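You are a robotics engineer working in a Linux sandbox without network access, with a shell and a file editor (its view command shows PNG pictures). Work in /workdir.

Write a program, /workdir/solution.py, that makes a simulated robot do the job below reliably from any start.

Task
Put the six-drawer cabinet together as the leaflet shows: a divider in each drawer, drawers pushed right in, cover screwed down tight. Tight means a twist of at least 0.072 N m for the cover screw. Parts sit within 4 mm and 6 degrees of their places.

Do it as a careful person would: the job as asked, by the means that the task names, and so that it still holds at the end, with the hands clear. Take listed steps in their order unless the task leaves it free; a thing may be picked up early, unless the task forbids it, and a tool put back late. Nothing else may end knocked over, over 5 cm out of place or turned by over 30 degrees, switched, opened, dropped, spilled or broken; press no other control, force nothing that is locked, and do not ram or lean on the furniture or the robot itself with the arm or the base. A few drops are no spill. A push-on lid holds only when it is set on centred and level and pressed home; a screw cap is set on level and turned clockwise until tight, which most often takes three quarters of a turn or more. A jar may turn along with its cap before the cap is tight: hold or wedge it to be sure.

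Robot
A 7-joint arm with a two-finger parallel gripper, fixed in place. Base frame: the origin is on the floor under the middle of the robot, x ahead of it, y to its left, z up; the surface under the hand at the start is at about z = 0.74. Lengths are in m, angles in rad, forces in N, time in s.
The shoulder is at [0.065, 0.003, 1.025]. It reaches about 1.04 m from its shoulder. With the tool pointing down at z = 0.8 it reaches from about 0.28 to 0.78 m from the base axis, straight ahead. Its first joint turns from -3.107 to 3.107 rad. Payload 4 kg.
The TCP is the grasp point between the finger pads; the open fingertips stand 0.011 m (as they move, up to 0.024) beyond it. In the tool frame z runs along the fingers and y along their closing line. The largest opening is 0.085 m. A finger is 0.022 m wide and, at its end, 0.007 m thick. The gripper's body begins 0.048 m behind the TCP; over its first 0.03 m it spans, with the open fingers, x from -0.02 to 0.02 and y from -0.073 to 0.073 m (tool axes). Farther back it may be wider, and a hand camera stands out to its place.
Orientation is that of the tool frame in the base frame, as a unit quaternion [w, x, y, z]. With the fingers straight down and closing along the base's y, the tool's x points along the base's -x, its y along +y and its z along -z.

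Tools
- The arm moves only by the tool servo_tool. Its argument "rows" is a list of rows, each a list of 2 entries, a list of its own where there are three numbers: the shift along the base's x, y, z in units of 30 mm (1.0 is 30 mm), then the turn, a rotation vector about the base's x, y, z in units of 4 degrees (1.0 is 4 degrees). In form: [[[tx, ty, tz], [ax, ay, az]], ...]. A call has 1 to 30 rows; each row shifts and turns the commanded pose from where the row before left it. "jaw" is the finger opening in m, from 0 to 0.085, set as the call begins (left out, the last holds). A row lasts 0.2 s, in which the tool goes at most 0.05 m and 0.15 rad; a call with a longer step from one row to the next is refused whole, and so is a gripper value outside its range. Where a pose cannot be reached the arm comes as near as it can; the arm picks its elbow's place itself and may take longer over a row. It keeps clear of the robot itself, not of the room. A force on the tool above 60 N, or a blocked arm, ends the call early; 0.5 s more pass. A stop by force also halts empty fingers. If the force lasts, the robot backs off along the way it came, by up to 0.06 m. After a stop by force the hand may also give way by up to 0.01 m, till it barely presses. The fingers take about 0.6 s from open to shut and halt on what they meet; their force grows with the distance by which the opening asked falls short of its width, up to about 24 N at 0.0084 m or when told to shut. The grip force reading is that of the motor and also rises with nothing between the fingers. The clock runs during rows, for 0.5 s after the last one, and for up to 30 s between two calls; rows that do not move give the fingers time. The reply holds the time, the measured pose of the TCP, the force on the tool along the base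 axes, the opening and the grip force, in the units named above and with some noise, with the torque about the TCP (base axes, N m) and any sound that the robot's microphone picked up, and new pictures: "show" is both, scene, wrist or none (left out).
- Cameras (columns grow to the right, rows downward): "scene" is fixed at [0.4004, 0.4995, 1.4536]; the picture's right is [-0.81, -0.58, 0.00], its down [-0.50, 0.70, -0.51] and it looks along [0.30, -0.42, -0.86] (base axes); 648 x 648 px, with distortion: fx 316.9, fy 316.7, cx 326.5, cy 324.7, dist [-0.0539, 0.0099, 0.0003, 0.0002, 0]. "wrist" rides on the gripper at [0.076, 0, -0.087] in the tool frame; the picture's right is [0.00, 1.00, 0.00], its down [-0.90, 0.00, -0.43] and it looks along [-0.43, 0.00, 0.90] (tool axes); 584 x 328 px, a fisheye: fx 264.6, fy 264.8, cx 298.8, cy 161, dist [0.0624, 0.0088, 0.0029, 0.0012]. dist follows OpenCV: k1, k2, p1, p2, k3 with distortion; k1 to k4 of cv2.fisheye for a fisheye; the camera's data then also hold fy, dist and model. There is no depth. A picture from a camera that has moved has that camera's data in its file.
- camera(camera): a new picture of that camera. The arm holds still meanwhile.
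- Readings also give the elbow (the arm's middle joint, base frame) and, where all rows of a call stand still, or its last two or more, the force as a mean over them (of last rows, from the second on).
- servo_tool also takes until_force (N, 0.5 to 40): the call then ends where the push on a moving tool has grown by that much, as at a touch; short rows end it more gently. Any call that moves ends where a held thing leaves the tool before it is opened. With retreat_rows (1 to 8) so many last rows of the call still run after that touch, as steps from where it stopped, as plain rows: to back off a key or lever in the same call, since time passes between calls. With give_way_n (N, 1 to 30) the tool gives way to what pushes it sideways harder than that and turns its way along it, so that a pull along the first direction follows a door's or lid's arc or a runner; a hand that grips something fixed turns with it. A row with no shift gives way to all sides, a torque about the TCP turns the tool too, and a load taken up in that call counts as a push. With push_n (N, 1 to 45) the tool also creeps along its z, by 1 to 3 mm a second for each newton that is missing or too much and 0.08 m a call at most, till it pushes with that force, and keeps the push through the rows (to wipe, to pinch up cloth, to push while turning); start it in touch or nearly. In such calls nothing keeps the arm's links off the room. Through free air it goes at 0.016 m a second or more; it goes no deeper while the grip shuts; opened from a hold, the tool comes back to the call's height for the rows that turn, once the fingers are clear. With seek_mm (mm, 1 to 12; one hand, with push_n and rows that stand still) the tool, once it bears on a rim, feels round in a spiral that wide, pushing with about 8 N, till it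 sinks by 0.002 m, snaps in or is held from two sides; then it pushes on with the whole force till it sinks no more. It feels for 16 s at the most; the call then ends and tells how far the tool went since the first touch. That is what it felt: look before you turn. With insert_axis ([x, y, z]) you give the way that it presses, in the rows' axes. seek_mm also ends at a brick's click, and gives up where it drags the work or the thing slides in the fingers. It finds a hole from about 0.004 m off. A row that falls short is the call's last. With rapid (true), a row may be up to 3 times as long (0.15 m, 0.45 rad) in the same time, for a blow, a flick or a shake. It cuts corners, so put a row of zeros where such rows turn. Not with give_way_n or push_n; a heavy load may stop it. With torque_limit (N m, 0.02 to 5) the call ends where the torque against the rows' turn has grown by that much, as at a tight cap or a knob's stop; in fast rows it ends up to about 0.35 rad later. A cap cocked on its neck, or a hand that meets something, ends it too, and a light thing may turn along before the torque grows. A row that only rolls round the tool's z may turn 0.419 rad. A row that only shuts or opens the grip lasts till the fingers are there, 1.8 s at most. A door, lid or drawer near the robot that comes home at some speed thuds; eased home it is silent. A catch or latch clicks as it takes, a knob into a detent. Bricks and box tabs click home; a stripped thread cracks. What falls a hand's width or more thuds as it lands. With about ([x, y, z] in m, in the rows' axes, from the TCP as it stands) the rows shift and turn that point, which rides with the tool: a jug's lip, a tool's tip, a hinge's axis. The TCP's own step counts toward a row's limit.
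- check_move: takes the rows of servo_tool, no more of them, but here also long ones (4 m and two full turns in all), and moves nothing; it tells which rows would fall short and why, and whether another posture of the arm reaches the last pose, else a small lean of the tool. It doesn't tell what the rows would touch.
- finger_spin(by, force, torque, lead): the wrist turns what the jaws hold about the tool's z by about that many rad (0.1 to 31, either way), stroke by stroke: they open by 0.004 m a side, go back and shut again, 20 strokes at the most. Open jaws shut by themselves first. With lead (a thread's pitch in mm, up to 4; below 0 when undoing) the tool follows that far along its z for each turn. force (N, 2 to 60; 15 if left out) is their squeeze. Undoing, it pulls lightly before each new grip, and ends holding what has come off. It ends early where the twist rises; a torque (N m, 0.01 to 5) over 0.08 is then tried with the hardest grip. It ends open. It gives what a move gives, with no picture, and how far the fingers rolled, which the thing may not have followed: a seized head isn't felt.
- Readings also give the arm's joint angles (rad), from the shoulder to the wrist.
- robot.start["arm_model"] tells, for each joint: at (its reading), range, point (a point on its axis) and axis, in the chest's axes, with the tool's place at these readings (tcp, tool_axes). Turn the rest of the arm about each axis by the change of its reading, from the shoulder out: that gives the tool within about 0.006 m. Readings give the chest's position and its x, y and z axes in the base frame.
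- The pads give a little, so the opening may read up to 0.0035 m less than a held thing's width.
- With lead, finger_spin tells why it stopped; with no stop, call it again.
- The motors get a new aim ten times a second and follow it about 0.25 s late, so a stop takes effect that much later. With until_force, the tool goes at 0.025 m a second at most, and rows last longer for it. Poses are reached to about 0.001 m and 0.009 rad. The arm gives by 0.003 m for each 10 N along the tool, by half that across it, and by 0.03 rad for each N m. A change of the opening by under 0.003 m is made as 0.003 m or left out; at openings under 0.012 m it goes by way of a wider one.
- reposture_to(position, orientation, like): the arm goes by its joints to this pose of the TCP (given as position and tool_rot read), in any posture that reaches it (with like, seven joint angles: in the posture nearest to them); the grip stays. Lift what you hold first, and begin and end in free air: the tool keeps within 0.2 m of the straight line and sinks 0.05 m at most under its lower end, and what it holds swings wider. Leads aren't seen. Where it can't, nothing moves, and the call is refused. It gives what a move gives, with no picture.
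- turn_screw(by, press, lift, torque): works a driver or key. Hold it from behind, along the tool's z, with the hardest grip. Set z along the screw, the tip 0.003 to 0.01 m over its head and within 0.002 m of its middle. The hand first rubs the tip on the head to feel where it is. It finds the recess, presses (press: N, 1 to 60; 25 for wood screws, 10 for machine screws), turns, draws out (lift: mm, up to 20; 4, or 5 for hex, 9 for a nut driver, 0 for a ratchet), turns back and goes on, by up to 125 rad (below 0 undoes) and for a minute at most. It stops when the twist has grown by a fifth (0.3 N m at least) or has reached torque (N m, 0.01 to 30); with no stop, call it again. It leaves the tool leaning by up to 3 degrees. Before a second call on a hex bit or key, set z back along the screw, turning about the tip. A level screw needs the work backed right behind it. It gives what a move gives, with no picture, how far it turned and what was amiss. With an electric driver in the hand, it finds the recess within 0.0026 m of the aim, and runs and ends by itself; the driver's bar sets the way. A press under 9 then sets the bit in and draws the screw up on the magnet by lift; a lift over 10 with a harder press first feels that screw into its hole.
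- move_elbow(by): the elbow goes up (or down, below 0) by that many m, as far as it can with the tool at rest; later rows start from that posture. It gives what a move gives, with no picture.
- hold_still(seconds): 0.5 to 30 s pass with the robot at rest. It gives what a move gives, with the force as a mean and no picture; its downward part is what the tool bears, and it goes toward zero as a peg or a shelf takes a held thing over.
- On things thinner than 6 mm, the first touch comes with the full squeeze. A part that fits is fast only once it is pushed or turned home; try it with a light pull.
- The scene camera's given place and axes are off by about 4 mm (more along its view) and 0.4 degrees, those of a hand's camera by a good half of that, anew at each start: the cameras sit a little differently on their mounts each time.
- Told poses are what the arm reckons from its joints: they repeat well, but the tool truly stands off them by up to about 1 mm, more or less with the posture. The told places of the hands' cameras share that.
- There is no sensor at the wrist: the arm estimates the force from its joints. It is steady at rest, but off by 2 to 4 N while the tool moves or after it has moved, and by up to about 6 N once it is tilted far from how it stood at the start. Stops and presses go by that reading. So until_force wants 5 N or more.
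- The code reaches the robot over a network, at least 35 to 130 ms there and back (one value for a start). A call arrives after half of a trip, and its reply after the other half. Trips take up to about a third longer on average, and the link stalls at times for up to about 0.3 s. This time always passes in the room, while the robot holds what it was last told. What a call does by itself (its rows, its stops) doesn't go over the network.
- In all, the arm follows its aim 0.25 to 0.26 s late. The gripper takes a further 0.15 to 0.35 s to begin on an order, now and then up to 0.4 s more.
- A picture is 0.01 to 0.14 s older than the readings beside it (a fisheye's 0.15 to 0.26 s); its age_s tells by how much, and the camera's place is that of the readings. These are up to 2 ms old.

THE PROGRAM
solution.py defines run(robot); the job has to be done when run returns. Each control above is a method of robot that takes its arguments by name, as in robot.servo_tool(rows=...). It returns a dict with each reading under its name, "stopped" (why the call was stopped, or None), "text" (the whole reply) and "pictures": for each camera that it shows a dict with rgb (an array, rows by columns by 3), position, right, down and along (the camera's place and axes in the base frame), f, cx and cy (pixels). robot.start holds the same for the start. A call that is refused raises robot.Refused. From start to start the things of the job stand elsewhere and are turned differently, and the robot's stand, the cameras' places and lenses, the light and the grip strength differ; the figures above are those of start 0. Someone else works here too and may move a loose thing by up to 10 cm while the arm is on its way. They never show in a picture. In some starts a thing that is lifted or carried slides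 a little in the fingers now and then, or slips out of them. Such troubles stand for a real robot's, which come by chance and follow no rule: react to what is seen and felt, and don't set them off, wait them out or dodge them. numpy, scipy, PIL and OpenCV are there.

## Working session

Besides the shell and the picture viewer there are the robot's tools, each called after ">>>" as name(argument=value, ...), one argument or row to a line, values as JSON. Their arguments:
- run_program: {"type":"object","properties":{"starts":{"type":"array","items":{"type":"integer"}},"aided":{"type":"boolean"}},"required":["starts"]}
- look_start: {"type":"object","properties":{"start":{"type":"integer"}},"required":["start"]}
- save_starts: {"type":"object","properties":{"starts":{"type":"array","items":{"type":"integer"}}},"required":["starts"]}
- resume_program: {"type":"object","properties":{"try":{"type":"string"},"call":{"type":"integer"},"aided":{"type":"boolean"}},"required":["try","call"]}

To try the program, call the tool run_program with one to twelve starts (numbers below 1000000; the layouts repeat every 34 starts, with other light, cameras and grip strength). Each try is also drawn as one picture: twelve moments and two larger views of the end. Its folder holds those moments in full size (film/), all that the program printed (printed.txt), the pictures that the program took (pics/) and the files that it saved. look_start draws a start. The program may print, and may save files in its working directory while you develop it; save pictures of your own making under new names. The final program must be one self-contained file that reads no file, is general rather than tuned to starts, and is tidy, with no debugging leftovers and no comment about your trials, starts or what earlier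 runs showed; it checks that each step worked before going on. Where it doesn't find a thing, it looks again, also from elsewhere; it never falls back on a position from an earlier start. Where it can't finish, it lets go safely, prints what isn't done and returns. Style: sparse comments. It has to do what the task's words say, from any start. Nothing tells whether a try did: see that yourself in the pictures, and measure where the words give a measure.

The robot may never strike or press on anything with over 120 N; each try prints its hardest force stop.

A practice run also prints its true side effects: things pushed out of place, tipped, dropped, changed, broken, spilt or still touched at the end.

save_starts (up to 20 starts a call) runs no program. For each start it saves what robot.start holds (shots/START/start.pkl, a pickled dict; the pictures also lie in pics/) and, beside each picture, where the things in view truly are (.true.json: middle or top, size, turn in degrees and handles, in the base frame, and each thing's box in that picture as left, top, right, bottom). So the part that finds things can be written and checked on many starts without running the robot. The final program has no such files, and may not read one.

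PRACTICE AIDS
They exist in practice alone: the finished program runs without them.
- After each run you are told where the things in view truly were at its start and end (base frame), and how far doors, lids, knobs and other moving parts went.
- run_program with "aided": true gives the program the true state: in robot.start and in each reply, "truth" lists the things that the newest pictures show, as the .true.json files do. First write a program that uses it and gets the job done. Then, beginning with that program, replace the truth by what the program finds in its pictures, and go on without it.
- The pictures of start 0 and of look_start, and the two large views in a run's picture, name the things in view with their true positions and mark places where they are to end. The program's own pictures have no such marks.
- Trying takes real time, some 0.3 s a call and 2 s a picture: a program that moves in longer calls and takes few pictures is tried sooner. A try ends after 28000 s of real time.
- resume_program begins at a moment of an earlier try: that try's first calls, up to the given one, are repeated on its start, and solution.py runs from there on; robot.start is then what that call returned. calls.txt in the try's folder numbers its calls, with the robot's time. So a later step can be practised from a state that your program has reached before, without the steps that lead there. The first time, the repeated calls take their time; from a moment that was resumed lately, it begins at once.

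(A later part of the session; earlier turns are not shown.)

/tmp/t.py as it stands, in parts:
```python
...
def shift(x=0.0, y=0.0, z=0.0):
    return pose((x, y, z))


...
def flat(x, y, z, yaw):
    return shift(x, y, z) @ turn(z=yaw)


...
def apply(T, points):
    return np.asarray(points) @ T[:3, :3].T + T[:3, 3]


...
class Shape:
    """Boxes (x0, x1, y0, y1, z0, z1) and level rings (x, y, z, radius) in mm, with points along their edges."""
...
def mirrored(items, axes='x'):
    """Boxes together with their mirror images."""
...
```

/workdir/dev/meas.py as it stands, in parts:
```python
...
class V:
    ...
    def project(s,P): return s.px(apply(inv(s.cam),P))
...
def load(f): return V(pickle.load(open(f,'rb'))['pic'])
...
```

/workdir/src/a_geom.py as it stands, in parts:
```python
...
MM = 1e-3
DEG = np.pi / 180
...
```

```bash
cd /workdir && cat dev/meas.py && cat dev/m4.py && cat dev/grid.py && cat dev/tab.py
```

```text
import sys,pickle,glob
exec(open('/workdir/src/a_geom.py').read())
np.set_printoptions(precision=3,suppress=True,linewidth=150)
class V:
    def __init__(s,pic,w=0.085):
        s.pic=pic; s.img=pic['rgb'].astype(np.float32)
        C=Rotation.from_matrix(np.stack([pic['right'],pic['down'],pic['along']],1)).as_matrix()
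        s.told=pose(pic['position'],C); s.cam=s.told; s.tool=s.told@inv(MOUNT); s.w=w
        s.grip=np.array(mirrored([[-14,14,w*500-3,w*500+12,-30,15],[-24,24,w*500-8,w*500+45,-60,-12]],'y')+[[-40,40,-50,50,-100,-48]],float).reshape(-1,3,2)*MM
    def px(s,X):
        p=s.pic;d=p['dist']; r=np.hypot(X[...,0],X[...,1])+1e-12; th=np.arctan2(r,X[...,2]); t2=th*th
        k=th*(1+t2*(d[0]+t2*(d[1]+t2*(d[2]+t2*d[3]))))/r
        return np.stack([X[...,0]*k*p['f']+p['cx'],X[...,1]*k*p['fy']+p['cy']],-1)
    def project(s,P): return s.px(apply(inv(s.cam),P))
def probe(v,sh,T,reach,gripmask=True):
    P=apply(T,sh.points); eye=v.cam[:3,3]
    ok=~hides(sh.boxes,apply(inv(T),eye),sh.points)
    if gripmask:
        G=inv(v.tool); ok&=~hides(v.grip,apply(G,eye),apply(G,P))
    uv=v.project(P); ok&=(uv[:,0]>6)&(uv[:,0]<577)&(uv[:,1]>6)&(uv[:,1]<321)
    Tn=sh.tangents@T[:3,:3].T; m=np.cross(unit(P-eye),Tn); ok&=np.linalg.norm(m,axis=1)>0.3
    idx=np.nonzero(ok)[0]; P,uv,Tn,m=P[idx],uv[idx],Tn[idx],unit(m[idx])
    if len(idx)==0: return None
    t=unit(v.project(P+1e-4*Tn)-uv); n=np.c_[-t[:,1],t[:,0]]
    g=m*(((v.project(P+1e-4*m)-uv)*n).sum(1)/1e-4)[:,None]
    S=np.arange(-reach-2,reach+2.01,0.5); A=np.array([-2,-1,0,1,2.])*1.2
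    a=np.where(idx<sh.straight,1,0.3)
    xy=(uv[:,None,None]+S[None,:,None,None]*n[:,None,None]+A[None,None,:,None]*(t*a[:,None])[:,None,None]).astype(np.float32)
    pr=cv2.remap(v.img,xy[...,0].reshape(len(idx),-1),xy[...,1].reshape(len(idx),-1),cv2.INTER_CUBIC,borderMode=cv2.BORDER_REPLICATE).reshape(len(idx),len(S),5,3).mean(2)
    gr=np.linalg.norm(ndimage.gaussian_filter1d(pr,1.3,axis=1,order=1)*2,axis=2)[:,3:-3]; S=S[3:-3]
    c=gr[:,1:-1]; pk=(c>gr[:,:-2])&(c>=gr[:,2:])&(c>2.5)
    sub=S[1:-1]+0.25*(gr[:,:-2]-gr[:,2:])/np.minimum(gr[:,:-2]-2*c+gr[:,2:],-1e-6)
    sc=np.where(pk,np.minimum(c,15)*np.exp(-0.5*(sub/(0.6*reach))**2),0)
    b=sc.argmax(1); r=np.arange(len(idx)); good=sc[r,b]>0
    return dict(idx=idx[good],P=P[good],g=g[good],s=sub[r,b][good],c=c[r,b][good],uv=uv[good],n=n[good],alluv=uv)
def load(f): return V(pickle.load(open(f,'rb'))['pic'])
def overlay(v,items,sc=3,gain=1.6):
    im=cv2.resize(np.clip((v.pic['rgb'][:,:,::-1]/255.)**0.8*255*gain,0,255).astype(np.uint8),None,fx=sc,fy=sc,interpolation=cv2.INTER_CUBIC)
    for sh,T in items:
        m=probe(v,sh,T,2,sh.__dict__.get('mask',True))
        if m:
            for u in m['alluv']: cv2.circle(im,tuple(np.round(((u+0.5)*sc-0.5)*16).astype(int)),14,(0,0,255),-1,cv2.LINE_AA,4)
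    return im
def bundle(objs,views,fix,reaches,free_mount=True,prior=0.0006):
    # objs: dict name -> dict(make,par,free,T,views)
    per={k:np.zeros(6) for k in views}
    for reach in reaches:
        cols={};n=6
        for k,o in objs.items(): cols[k]=n; n+=3+len(o['free'])
        for k in views: cols[k]=n; n+=6
        H=np.zeros((n,n)); b=np.zeros(n); res=[]
        for k,v in views.items():
            v.cam=nudge(v.told@fix,per[k],v.tool[:3,3])
            i=cols[k]; w=1/np.array([prior]*3+[prior*1.5]*3)**2; H[range(i,i+6),range(i,i+6)]+=w; b[i:i+6]-=w*per[k]
        for k,o in objs.items():
            sh=o['make'](o['par']); D=[]
            for f in o['free']:
                p=dict(o['par']); p[f]+=1e-6; s2=o['make'](p)
                D.append((s2.points-sh.points)/1e-6 if len(s2.points)==len(sh.points) else sh.points*0)
            for vn in o['views']:
                v=views[vn]; m=probe(v,sh,o['T'],reach)
                if not m: continue
                J=np.zeros((len(m['s']),n)); g=m['g']; i=cols[k]
                J[:,i:i+2]=g[:,:2]; J[:,i+2]=np.cross(m['P']-o['T'][:3,3],g)[:,2]
                for j,d in enumerate(D): J[:,i+3+j]=((d[m['idx']]@o['T'][:3,:3].T)*g).sum(1)
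                if free_mount:
                    J[:,:3]=-g@v.cam[:3,:3]; J[:,3:6]=-np.cross(m['P']-v.cam[:3,3],g)@v.cam[:3,:3]
                i=cols[vn]; J[:,i:i+3]=-g; J[:,i+3:i+6]=-np.cross(m['P']-v.tool[:3,3],g)
                w=np.minimum(m['c']/10,1)/(1+(m['s']/(0.3*reach))**2)/0.6**2
                H+=J.T@(J*w[:,None]); b+=J.T@(w*m['s']); res+=list(m['s'])
            i=cols[k]+3
            for j in range(len(o['free'])): H[i+j,i+j]+=1
        H+=np.eye(n)*1e-2; H[range(6),range(6)]+=1/np.array([.003]*3+[.005]*3)**2
        d=np.linalg.solve(H,b); fix=fix@pose(d[:3])@turn(*d[3:6])
        for k,o in objs.items():
            i=cols[k]; o['T']=nudge(o['T'],np.r_[d[i:i+2],0,0,0,d[i+2]],o['T'][:3,3])
            for j,f in enumerate(o['free']): o['par'][f]+=d[i+3+j]
        for k in views: per[k]+=d[cols[k]:cols[k]+6]
    print('med res',np.median(np.abs(res)),len(res),'fix mm',fix[:3,3]*1000,'deg',rotvec(fix)/DEG)
    print('per view std',np.std(list(per.values()),0)*1000)
    for k,o in objs.items(): print(k,o['T'][:3,3]*1000,round(yaw_of(o['T'])/DEG,2),{a:round(float(b),2) for a,b in o['par'].items()})
    return fix
exec(open('/workdir/dev/m3.py').read().split("for o in objs.values(): o['free']=[]")[0])
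objs['frame']['par'].update(z0=3.6,fl=15.,h=87.6,ph=49.4,pz=90.5,y=57.95)
objs['shelf']['par'].update(x=86.99,y=50.99,fl=4.,h=36.9,o=84.3)
objs['panel']['par'].update(x=86.99,sy=19.2,sh=19.5,t=1.85)
objs['drawer']['par'].update(y=50.02,xi=23.3,yi=47.3,fl=3.,kx=10.9,ky=62.7,k0=4.,k1=13.8,r0=2.3,r1=4.1)
objs['rack']['par'].update(x=29.9,y0=-102.3,y2=144.4,h=14.,h2=13.1,hx=18,hy=126.6,hr=2.6,sz=24,sr=4.2,dx=22.45)
for o in objs.values(): o['free']=[]
fix=pickle.load(open('dev/fix1.pkl','rb'))@pose((0,0.5e-3,-1.1e-3))
fix=bundle(objs,views,fix,[4,4,3,2,2],prior=0.0004)
fixed=(('shelf','x'),('shelf','y'),('rack','b'),('rack','pitch'),('rack','dx'),('panel','z0'),('panel','x'),('panel','si'),('drawer','x'),('drawer','rx'),('drawer','rh'))
for n,o in objs.items(): o['free']=[k for k in o['par'] if (n,k) not in fixed]
fix=bundle(objs,views,fix,[3,3,2,2,2,1.5,1.5,1.5,1.5],prior=0.0005)
pickle.dump(fix,open('dev/fix2.pkl','wb'))
def ortho(v,T,xs,ys,z):
    X,Y=np.meshgrid(xs,ys); P=apply(T,np.stack([X,Y,X*0+z],-1)*MM); uv=v.project(P).astype(np.float32)
    return cv2.remap(v.img,uv[...,0],uv[...,1],cv2.INTER_CUBIC)[:,:,::-1]
def tile(n,T,cx,cy,z,g):
    im=np.clip(ortho(views[n],T,cx+np.arange(-12,12,.06),cy+np.arange(-12,12,.06),z)*g,0,255).astype(np.uint8).copy()
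    for i in range(-12,12): k=int((i+12)/.06); L=20 if i%5==0 else 8; cv2.line(im,(k,0),(k,L),(0,0,255)); cv2.line(im,(0,k),(L,k),(0,0,255))
    return im
T=objs['drawer']['T'];K=objs['rack']['T']
r1=[tile('d0',T,s*20,0,32,3) for s in (1,-1)]+[tile('d1',T,s*20,0,32,3) for s in (1,-1)]
r2=[tile('s0',K,18,126.6,24,1.6),tile('s2',K,18,126.6,24,1.6),tile('s1',K,18,126.6,24,1.6),tile('s4',K,18,126.6,24,1.6)]
exec(open('dev/cam.py').read())
v=views['s0']; q=dict(v.pic); q.update(position=v.cam[:3,3],right=v.cam[:3,0],down=v.cam[:3,1],along=v.cam[:3,2])
c=onz(q,[[100+78/2.2,390/2.2]],0.743)[0]; print(c)
S=flat(c[0],c[1],0.74,0)
r3=[tile(n,S,0,0,3,1.6) for n in ('s0','s1','s4','s5')]
cv2.imwrite('v/a.png',np.vstack([np.hstack(r) for r in (r1,r2,r3)]))
import sys,pickle,cv2,numpy as np
# grid.py out scale cols x0 y0 x1 y1 gamma files...
out,sc,cols=sys.argv[1],float(sys.argv[2]),int(sys.argv[3]); x0,y0,x1,y1=map(int,sys.argv[4:8]); g=float(sys.argv[8])
ims=[]
for f in sys.argv[9:]:
    im=pickle.load(open(f,'rb'))['pic']['rgb'][:,:,::-1] if f.endswith('pkl') else cv2.imread(f)
    im=im[y0:y1,x0:x1]
    im=np.clip((im/255.)**0.8*g*255,0,255).astype(np.uint8)
    im=cv2.resize(im,None,fx=sc,fy=sc,interpolation=cv2.INTER_CUBIC)
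    cv2.putText(im,f.split('/')[-1][:-4],(5,18),0,0.6,(0,0,255),2); ims.append(im)
while len(ims)%cols: ims.append(np.zeros_like(ims[0]))
cv2.imwrite(out,np.vstack([np.hstack(ims[i:i+cols]) for i in range(0,len(ims),cols)]))
import json
for s in range(34):
    T={}
    for c in ('scene','wrist'):
        for t in json.load(open(f'shots/{s}/pics/000_{c}.true.json'))['things']:
            T[(t['name'],tuple(t['centre']))]=t
    names=set(k[0] for k in T)
    out=[]
    for n,sh in (('cabinet frame','F'),('cabinet back panel','B'),('cabinet shelf','S'),('cabinet cover','C'),('blue plastic drawer','b'),('yellow plastic drawer','y')):
        for k,t in T.items():
            if k[0]==n: out.append(f"{sh}({t['centre'][0]*1000:.0f},{t['centre'][1]*1000:.0f},{t['yaw']:.0f})")
    dv=[t for k,t in T.items() if k[0]=='white divider']
    out.append(f"d({dv[0]['centre'][0]*1000:.0f},{dv[0]['centre'][1]*1000:.0f},{dv[0]['yaw']:.0f})x{len(dv)}")
    extra=names-{'cabinet frame','cabinet back panel','cabinet shelf','cabinet cover','blue plastic drawer','yellow plastic drawer','white divider'}
    print(s,' '.join(out),[ (k[0],t['centre'],t['size'],t['yaw'],t['tilt']) for k,t in T.items() if k[0] in extra], set(t['foot_top_z'][0] for t in T.values()), len(set(tuple(t['size']) for t in T.values())))
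```

View /workdir/start0/pics/000_scene.png

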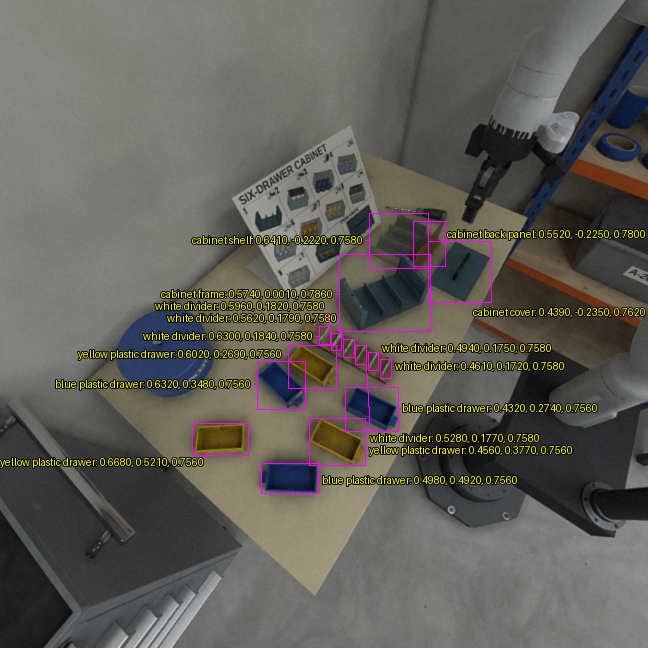

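```bash
cd /workdir && cat > dev/vw.py <<'E'
import sys,pickle,cv2,numpy as np
out=sys.argv[1]; V=pickle.load(open(sys.argv[2],'rb')); sc=float(sys.argv[3]); cols=int(sys.argv[4])
ims=[]
for n,p,r in V:
    if len(sys.argv)>5 and n not in sys.argv[5:]: continue
    im=cv2.resize(p['rgb'][:,:,::-1],None,fx=sc,fy=sc,interpolation=cv2.INTER_CUBIC); cv2.putText(im,n,(5,18),0,0.6,(0,0,255),2); ims.append(im)
while len(ims)%cols: ims.append(np.zeros_like(ims[0]))
cv2.imwrite(out,np.vstack([np.hstack(ims[i:i+cols]) for i in range(0,len(ims),cols)]))
E
python dev/vw.py v/a.png runs/006_start0/views.pkl 1.3 2; cat dev/m3.py | head -40
```

```text
exec(open('/workdir/dev/meas.py').read())
R='runs/005_start0/'
F=['f%d'%i for i in range(8)];C=['cv%d'%i for i in range(6)];S=['sh%d'%i for i in range(6)];B=['bp%d'%i for i in range(6)];RK=['s%d'%i for i in range(6)]+['r%d'%i for i in range(4)]
views={n:load(R+n+'.pkl') for n in F+C+S+B+RK+['d0','d1','d2','d3']}
def frame(p):
    y=p['y']
    return Shape([[-100,100,-y,y,p['z0'],p['fl']]]+mirrored([[p['wi'],100,-y,y,p['fl'],p['h']],[p['li'],p['wi'],p['lb'],y,p['fl'],p['h']],[p['li'],p['wi'],-y,-p['lb'],p['fl'],p['h']],
       [p['li'],p['wi'],-p['lb'],p['lee'],p['fl'],p['ph']],[p['p0'],p['p1'],p['pf'],p['pb'],p['fl'],p['ph']]]),
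       rings=[(s*p['hx'],0,p['h'],p['hr']) for s in (-1,1)]+[(s*p['hx'],u*40,p['pz'],p['pr']) for s in (-1,1) for u in (-1,1)])
def cover(p):
    return Shape([[-100,100,-p['y'],p['y'],0,p['t']]],rings=[(s*p['hx'],0,p['t'],p['r0']) for s in (-1,1)]+[(s*p['hx'],u*p['hy'],p['t'],p['r1']) for s in (-1,1) for u in (-1,1)],hidden=[[-50,50,-6,6,4,44]])
def shelf(p):
    return Shape([[-p['x'],p['x'],-p['y'],p['y'],0,p['fl']]]+mirrored([[p['p0'],p['p1'],-p['y'],p['y'],p['fl'],p['h']],[p['o'],p['x'],-p['y'],p['y'],p['fl'],p['h']]]))
def panel(p):
    return Shape([[-p['x'],p['x'],-p['t'],p['t'],p['z0'],p['h']],[-p['sx'],p['sx'],-p['sy'],p['sy'],0,p['z0']]]+mirrored([[-p['sx'],p['sx'],p['si'],p['sy'],p['z0'],p['sh']]],'y'))
def drawer(p):
    x,y,xi,yi,h,f=[p[k] for k in ('x','y','xi','yi','h','fl')]
    return Shape([[-x,x,-y,y,0,f],[-p['kx'],p['kx'],-p['ky'],-y,p['k0'],p['k1']]]+mirrored([[xi,x,-y,y,f,h]])+mirrored([[-xi,xi,yi,y,f,h]],'y')+mirrored([[p['rx'],xi,p['r0'],p['r1'],f,p['rh']]],'xy'))
def rack(p):
    ys=[(i-2.5)*p['pitch'] for i in range(6)]; x=p['x'];s=p['s']
    e=[p['y0']]+[v for y in ys for v in (y-s,y+s)]+[p['y1']]
    return Shape([[-x,x,p['y0'],p['y1'],0,p['b']]]+[[-x,x,e[2*i],e[2*i+1],p['b'],p['h']] for i in range(7)]+[[-x,x,p['y1'],p['y2'],0,p['h2']]]+[[-p['dx'],p['dx'],y-p['dt'],y+p['dt'],p['b'],p['dh']] for y in ys],
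      rings=[(-p['hx'],p['hy'],p['h2'],p['hr']),(p['hx'],p['hy'],p['sz'],p['sr'])])
objs=dict(
 frame=dict(make=frame,par=dict(y=57.8,z0=3.,fl=13.5,wi=88.01,h=87.,li=84.3,lb=54.71,lee=48.6,ph=48.5,p0=27.2,p1=29.9,pf=-54.01,pb=48.4,hx=94.,hr=2.6,pz=91.,pr=2.2),T=flat(.5744,.001,.74,-118.6*DEG),views=F),
 cover=dict(make=cover,par=dict(y=57.8,t=3.9,hx=94.,hy=40.,r0=2.6,r1=2.6),T=flat(.440,-.235,.74,-90*DEG),views=C),
 shelf=dict(make=shelf,par=dict(x=86.9,y=50.8,fl=3.01,p0=27.1,p1=29.8,h=36.7,o=84.01),T=flat(.6425,-.2214,.74,-89.4*DEG),views=S),
 panel=dict(make=panel,par=dict(x=86.9,t=1.9,z0=5.1,h=76.,sx=70.1,sy=17.1,si=2.6,sh=20.1),T=flat(.553,-.225,.74,-92*DEG),views=B),
 drawer=dict(make=drawer,par=dict(x=26.01,y=50.1,xi=23.51,yi=47.6,h=32.01,fl=2.5,kx=11.1,ky=63.1,k0=3.1,k1=12.1,rx=20.6,r0=2.6,r1=4.3,rh=30.1),T=flat(.432+.0065*.99,.274+.0065*.139,.74,-82*DEG),views=['d0','d1']),
 rack=dict(make=rack,par=dict(pitch=34.,x=28.1,s=2.1,y0=-101.,y1=102.1,y2=141.1,b=5.1,h=15.1,h2=15.9,dx=22.4,dt=1.45,dh=32.,hx=17.,hy=124.,hr=2.3,sz=26.,sr=4.),T=flat(.5455,.178,.74,-86*DEG),views=RK))
for o in objs.values(): o['free']=[]
fix=pickle.load(open('dev/fix0.pkl','rb'))@pose((0,1.3e-3,-2.7e-3))
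fix=bundle(objs,views,fix,[6,4,4,3],prior=0.0003)
for n,o in objs.items(): o['free']=[k for k in o['par'] if (n,k) not in (('shelf','h'),('rack','b'),('panel','z0'),('panel','si'))]
fix=bundle(objs,views,fix,[6,6,5,4,4,3,3,3,2,2,2,1.5,1.5],prior=0.0005)
pickle.dump(fix,open('dev/fix1.pkl','wb'))
def ov(k,n): o=objs[k]; return overlay(views[n],[(o['make'](o['par']),o['T'])],2.4,1.4)[0:600,300:1150]
cv2.imwrite('v/a.png',np.vstack([np.hstack([ov('drawer','d0'),ov('drawer','d1')]),np.hstack([ov('rack','s1'),ov('rack','s3')]),np.hstack([ov('panel','bp1'),ov('panel','bp3')])]))
```

View /workdir/v/a.png

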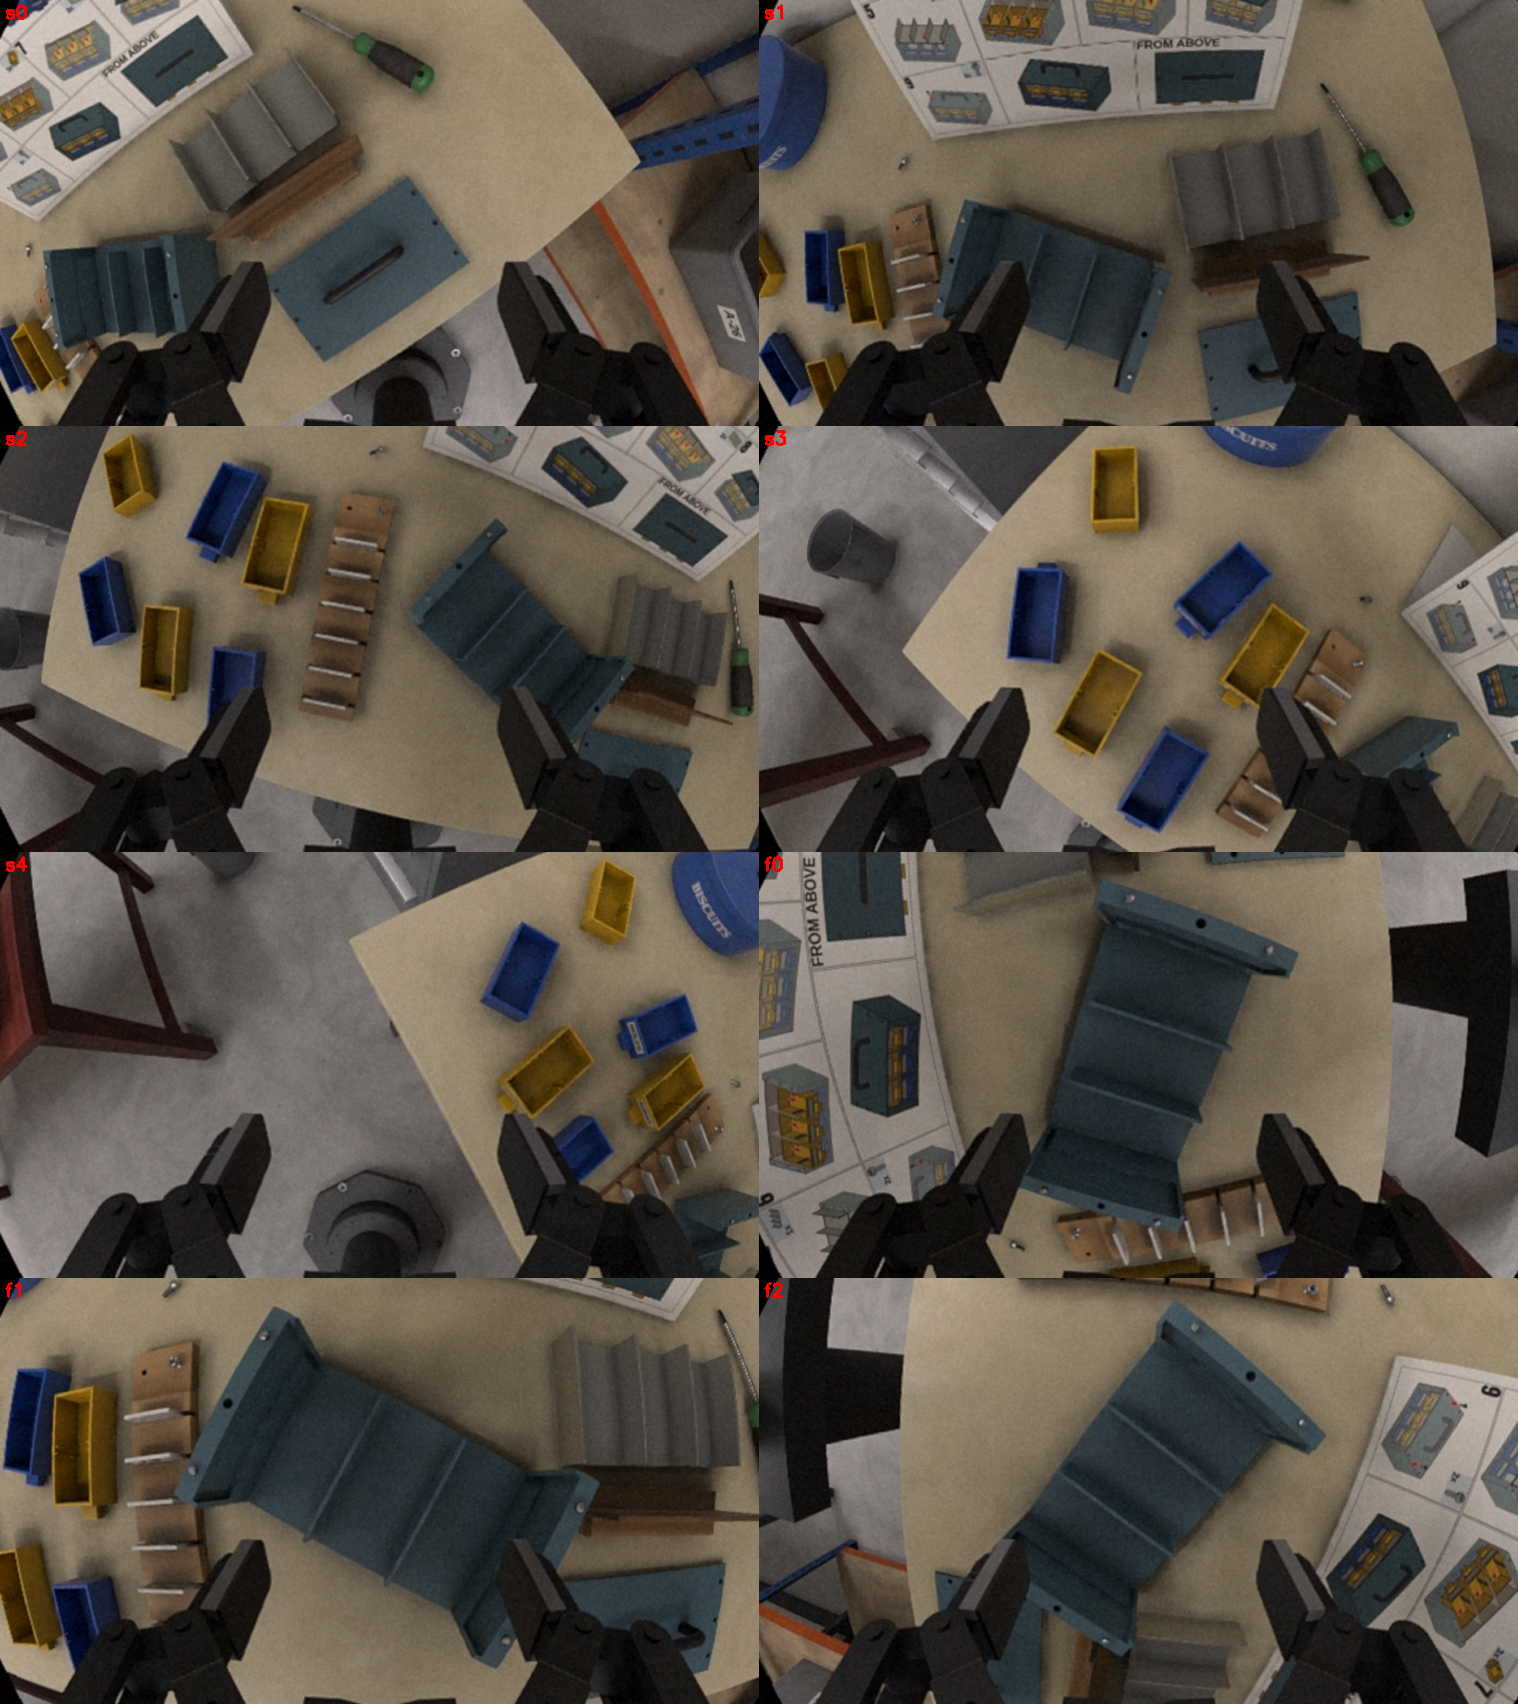

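```bash
cd /workdir && cat > dev/tab2.py <<'E'
import json,pickle,numpy as np
print(pickle.load(open('shots/0/start.pkl','rb'))['arm_model']['range'])
for s in range(34):
    T={}
    for c in ('scene','wrist'):
        for t in json.load(open(f'shots/{s}/pics/000_{c}.true.json'))['things']:
            T[(t['name'],tuple(t['centre']))]=t
    out=[]
    for n,sh in (('cabinet frame','F'),('cabinet back panel','B'),('cabinet shelf','S'),('cabinet cover','C'),('blue plastic drawer','b'),('yellow plastic drawer','y'),('white divider','d')):
        for k,t in T.items():
            if k[0]!=n: continue
            c=np.array(t['centre'][:2]); y=np.radians(t['yaw']); ex=np.array([np.cos(y),np.sin(y)]); ey=np.array([-ex[1],ex[0]])
            S=np.array([.06,0]); P=[c]
            if sh=='F': P=[c+.094*ex,c-.094*ex,c+.057*ex-.052*ey,c-.057*ex-.052*ey]
            if sh in 'by': P=[c-.042*ey]
            r=[np.linalg.norm(p-S) for p in P]; d=(c-S)/np.linalg.norm(c-S)
            a=np.degrees(np.arccos(abs(d@(ey if sh=='S' else ex))))
            if max(r)>0.69 or min(r)<0.3: out.append(f"{sh}{(max(r) if max(r)>.69 else min(r))*1000:.0f}/{a:.0f}")
    if out: print(s,' '.join(out))
E
python dev/tab2.py
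```

```text
[[-3.05433, 3.05433], [-2.19911, 2.19911], [-3.05433, 3.05433], [0.03491, 2.53073], [-3.05433, 3.05433], [-2.04204, 2.04204], [-3.05433, 3.05433]]
0 b699/76 y843/89
1 y735/60
2 b705/59 y698/69
3 S769/75 b705/56 b780/60 y885/75
4 b744/58 y770/63
5 S731/51
6 S703/35 b701/66 y844/22
7 S703/34 y702/32
8 S693/18 y722/65
9 S744/4 b742/28 y815/76
10 y796/55
11 y812/29
12 y736/71
13 y763/14
14 S770/54 b723/49 y796/87
15 b695/39 y759/40
16 S751/76 b736/42 y702/53 y858/29
17 F700/48 S770/34 b701/82 y836/33
18 S708/8
19 b754/76 b770/52 y824/23
20 S692/10 y781/90
21 S707/7 b736/29 b718/57 y697/84 y837/36
22 F775/14 S791/1 y741/48
24 b711/46 b697/59 y836/30
25 b699/41 y812/52
27 y778/85
28 b722/89 y821/16
29 b762/41 y796/57
30 b730/9 b706/48 y843/12
31 b758/54 y888/2
32 F263/2 y733/78
33 y807/3
```

```bash
cd /workdir && cat > src/c_parts.py <<'E'


# ---------------------------------------------------------------- the parts (mm, origin at the middle of the foot)

BAYS = (-0.057, 0.0, 0.057)
SLOTS = [(i - 2.5) * 34 for i in range(6)]
LANDS = [-102.6] + [y + side for y in SLOTS for side in (-2.2, 2.2)] + [102.6]

FRAME = Shape([[-100, 100, -57.8, 57.8, 4, 15.6]]
              + mirrored([[87.9, 100, -57.8, 57.8, 15.6, 88], [84.25, 87.9, -54.5, 48.5, 15.6, 49.8],
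                          [27.2, 29.9, -53.75, 48.3, 15.6, 49.8]])
              + mirrored([[84.25, 87.9, 54.5, 57.8, 15.6, 88]], 'xy'),
              rings=[(x, 0, 88, 2.67) for x in (-94, 94)], hidden=mirrored([[92, 96, 38, 42, 88, 92]], 'xy'))
COVER = Shape([[-100, 100, -58, 58, 0, 5]], rings=[(x, y, 5, 2.65) for x in (-94, 94) for y in (-40, 0, 40)],
              hidden=[[-52, 52, -6, 6, 5, 44]])
SHELF = Shape([[-87, 87, -51, 51, 0, 3.5]] + mirrored([[27.2, 29.9, -51, 51, 3.5, 36.8], [84.4, 87, -51, 51, 3.5, 36.8]]))
PANEL = Shape([[-87, 87, -1.8, 1.8, 0, 71]])
STAND = Shape([[-70, 70, -19.2, 19.2, 0, 5]] + mirrored([[-70, 70, 2.6, 19.2, 5, 19]], 'y'))
DRAWER = Shape([[-26, 26, -50, 50, 0, 3.3], [-11, 11, -63, -50, 4, 13.5]] + mirrored([[23.4, 26, -50, 50, 3.3, 32]])
               + mirrored([[-23.4, 23.4, 47.4, 50, 3.3, 32]], 'y'), hidden=mirrored([[20.5, 23.4, 2, 4.5, 3.3, 30]], 'xy'))
DIVIDER = Shape([[-22.5, 22.5, -1.5, 1.5, 0, 27]], step=1.5)
RACK = Shape([[-29.8, 29.8, -102.6, 102.6, 0, 5], [-29.8, 29.8, 102.6, 145, 0, 12.9]]
             + [[-29.8, 29.8, a, b, 5, 13.6] for a, b in zip(LANDS[::2], LANDS[1::2])])
E
cat > dev/lib.py <<'E'
import sys,pickle,glob,json,time
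for f in sorted(glob.glob('/workdir/src/*.py')): exec(compile(open(f).read(),f,'exec'))
np.set_printoptions(precision=3,suppress=True,linewidth=170)
def truth(s):
    T={}
    for c in ('scene','wrist'):
        for t in json.load(open(f'/workdir/shots/{s%34}/pics/000_{c}.true.json'))['things']: T[(t['name'],tuple(t['centre']))]=t
    out=[]
    for t in T.values():
        n=t['name']; P=flat(t['centre'][0],t['centre'][1],.74,t['yaw']*DEG)
        k={'cabinet frame':'frame','cabinet back panel':'panel','cabinet shelf':'shelf','cabinet cover':'cover','blue plastic drawer':'blue','yellow plastic drawer':'yellow','white divider':'divider'}.get(n,n)
        if k in('blue','yellow'): P=P@shift(y=.0065)
        if k in('panel','divider'): P=P@shift(z=.005)
        out.append((k,P))
    return out
SH=dict(frame=FRAME,panel=PANEL,shelf=SHELF,cover=COVER,blue=DRAWER,yellow=DRAWER,divider=DIVIDER)
E
cat > dev/c1.py <<'E'
exec(open('/workdir/dev/lib.py').read())
exec(open('/workdir/dev/meas.py').read().split("def probe")[0].split('\n',2)[2])
import os
for s in range(6):
    V_=pickle.load(open(f'runs/006_start{s}/views.pkl','rb')); vs=[V(p) for n,p,r in V_[:5]]
    allp=np.concatenate([cv2.GaussianBlur(v.img,(0,0),1.5)[20:200:3,150:430:3].reshape(-1,3) for v in vs])
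    L=np.log(allp+3); ch=np.c_[L[:,0]-L[:,1],L[:,2]-L[:,1]]
    H,ex,ey=np.histogram2d(ch[:,0],ch[:,1],bins=100,range=[[-1,1],[-1,1]]); i,j=np.unravel_index(ndimage.gaussian_filter(H,1).argmax(),H.shape)
    m=np.linalg.norm(ch-[ex[i]+.01,ey[j]+.01],axis=1)<.05; t=np.median(L[m],0)
    print(s,'table',np.exp(t).round(),m.mean().round(2),'spread',np.percentile(L[m][:,1]-t[1],[2,98]).round(2))
    S={}
    for k,P in truth(s):
        if k not in SH: continue
        pts={'frame':[(x,y,16) for x in(-57,0,57) for y in(-30,0,30)],'panel':[(x,0,50) for x in range(-60,61,20)],'shelf':[(x,y,4) for x in(-57,0,57) for y in(-30,0,30)],'cover':[(x,y,5) for x in(-75,75) for y in(-30,0,30)],'divider':[(x,0,20) for x in (-10,0,10)]}.get(k,[(x,y,20) for x in (-15,0,15) for y in(-30,0,30)])
        for v in vs:
            uv=v.project(apply(P,np.array(pts)*MM)); ok=(uv[:,0]>60)&(uv[:,0]<520)&(uv[:,1]>5)&(uv[:,1]<195); uv=uv[ok].round().astype(int)
            S.setdefault(k,[]).append(np.log(cv2.GaussianBlur(v.img,(0,0),1)[uv[:,1],uv[:,0]]+3)-t)
    o=''
    for k,a in sorted(S.items()):
        a=np.concatenate(a)
        if len(a): f=np.c_[a[:,0]-a[:,1],a[:,2]-a[:,1],a[:,1]]; q=np.percentile(f,[15,85],axis=0); o+=f"  {k[:3]} "+' '.join('%.2f..%.2f'%tuple(x) for x in q.T)
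    print(o)
E
python dev/c1.py; python - <<'E'
import pickle,cv2,numpy as np
ims=[]
for s in (1,2,3,4,5):
    V=pickle.load(open(f'/workdir/runs/006_start{s}/views.pkl','rb'))
    ims.append(np.hstack([V[i][1]['rgb'][:,:,::-1] for i in (0,2,6)]))
cv2.imwrite('/workdir/v/a.png',np.vstack(ims))
E
```

```text
0 table [129. 116.  94.] 0.47 spread [-0.61  0.28]
  blu -0.73..-0.41 0.77..0.99 -1.49..-0.95  cov -0.30..-0.30 0.26..0.27 -0.39..-0.37  div -0.03..-0.01 0.11..0.14 -0.28..-0.00  fra -0.33..-0.29 0.27..0.29 -1.02..-0.89  pan 0.20..0.22 -0.14..-0.12 -0.65..-0.62  she -0.08..-0.06 0.12..0.16 -0.55..-0.23  yel 0.19..0.25 -1.59..-0.95 -0.91..-0.40
1 table [160. 150. 123.] 0.54 spread [-0.57  0.3 ]
  blu -0.92..-0.45 0.83..1.12 -1.87..-1.01  div -0.03..-0.02 0.13..0.14 0.00..0.14  fra -0.33..-0.28 0.27..0.28 -0.95..-0.68  pan 0.16..0.18 -0.07..-0.05 -0.72..-0.61  she -0.08..-0.07 0.14..0.16 -0.30..-0.24  yel 0.20..0.28 -1.85..-0.92 -0.95..-0.44
2 table [196. 166. 123.] 0.51 spread [-0.61  0.18]
  blu -0.56..-0.26 0.67..0.91 -1.63..-0.77  cov -0.27..-0.26 0.26..0.26 -0.43..-0.36  div -0.04..-0.01 0.11..0.15 -0.20..-0.00  fra -0.29..-0.26 0.24..0.26 -1.05..-0.50  pan 0.20..0.23 -0.14..-0.12 -0.80..-0.73  she -0.06..-0.04 0.11..0.15 -0.48..-0.23  yel 0.19..0.25 -1.78..-0.98 -1.06..-0.37
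3 table [158. 144. 116.] 0.46 spread [-0.62  0.22]
  blu -0.77..-0.34 0.77..1.00 -1.52..-0.91  cov -0.32..-0.31 0.28..0.29 -0.64..-0.54  div -0.04..-0.02 0.12..0.16 -0.12..0.09  fra -0.31..-0.28 0.27..0.29 -0.87..-0.70  pan 0.18..0.27 -0.21..-0.10 -1.10..-0.76  she -0.08..-0.06 0.15..0.17 -0.47..-0.17  yel 0.20..0.27 -2.00..-1.01 -0.92..-0.36
4 table [143. 135. 109.] 0.54 spread [-0.77  0.32]
  blu -0.59..-0.32 0.76..1.03 -2.24..-0.97  div -0.03..-0.02 0.14..0.16 0.02..0.10  fra -0.33..-0.27 0.27..0.30 -1.13..-0.82  pan 0.18..0.18 -0.07..-0.07 -0.66..-0.66  she -0.07..-0.06 0.13..0.16 -0.60..-0.39  yel 0.20..0.30 -1.68..-0.89 -1.38..-0.49
5 table [154. 132.  94.] 0.53 spread [-0.48  0.26]
  blu -0.72..-0.42 0.82..1.00 -1.64..-1.13  cov -0.32..-0.30 0.28..0.31 -0.64..-0.29  div -0.05..-0.04 0.16..0.19 -0.00..0.16  fra -0.26..-0.24 0.28..0.29 -0.45..-0.39  pan 0.20..0.26 -0.20..-0.10 -0.90..-0.53  she -0.08..-0.06 0.13..0.17 -0.34..-0.23  yel 0.18..0.24 -1.76..-1.06 -0.89..-0.37
```

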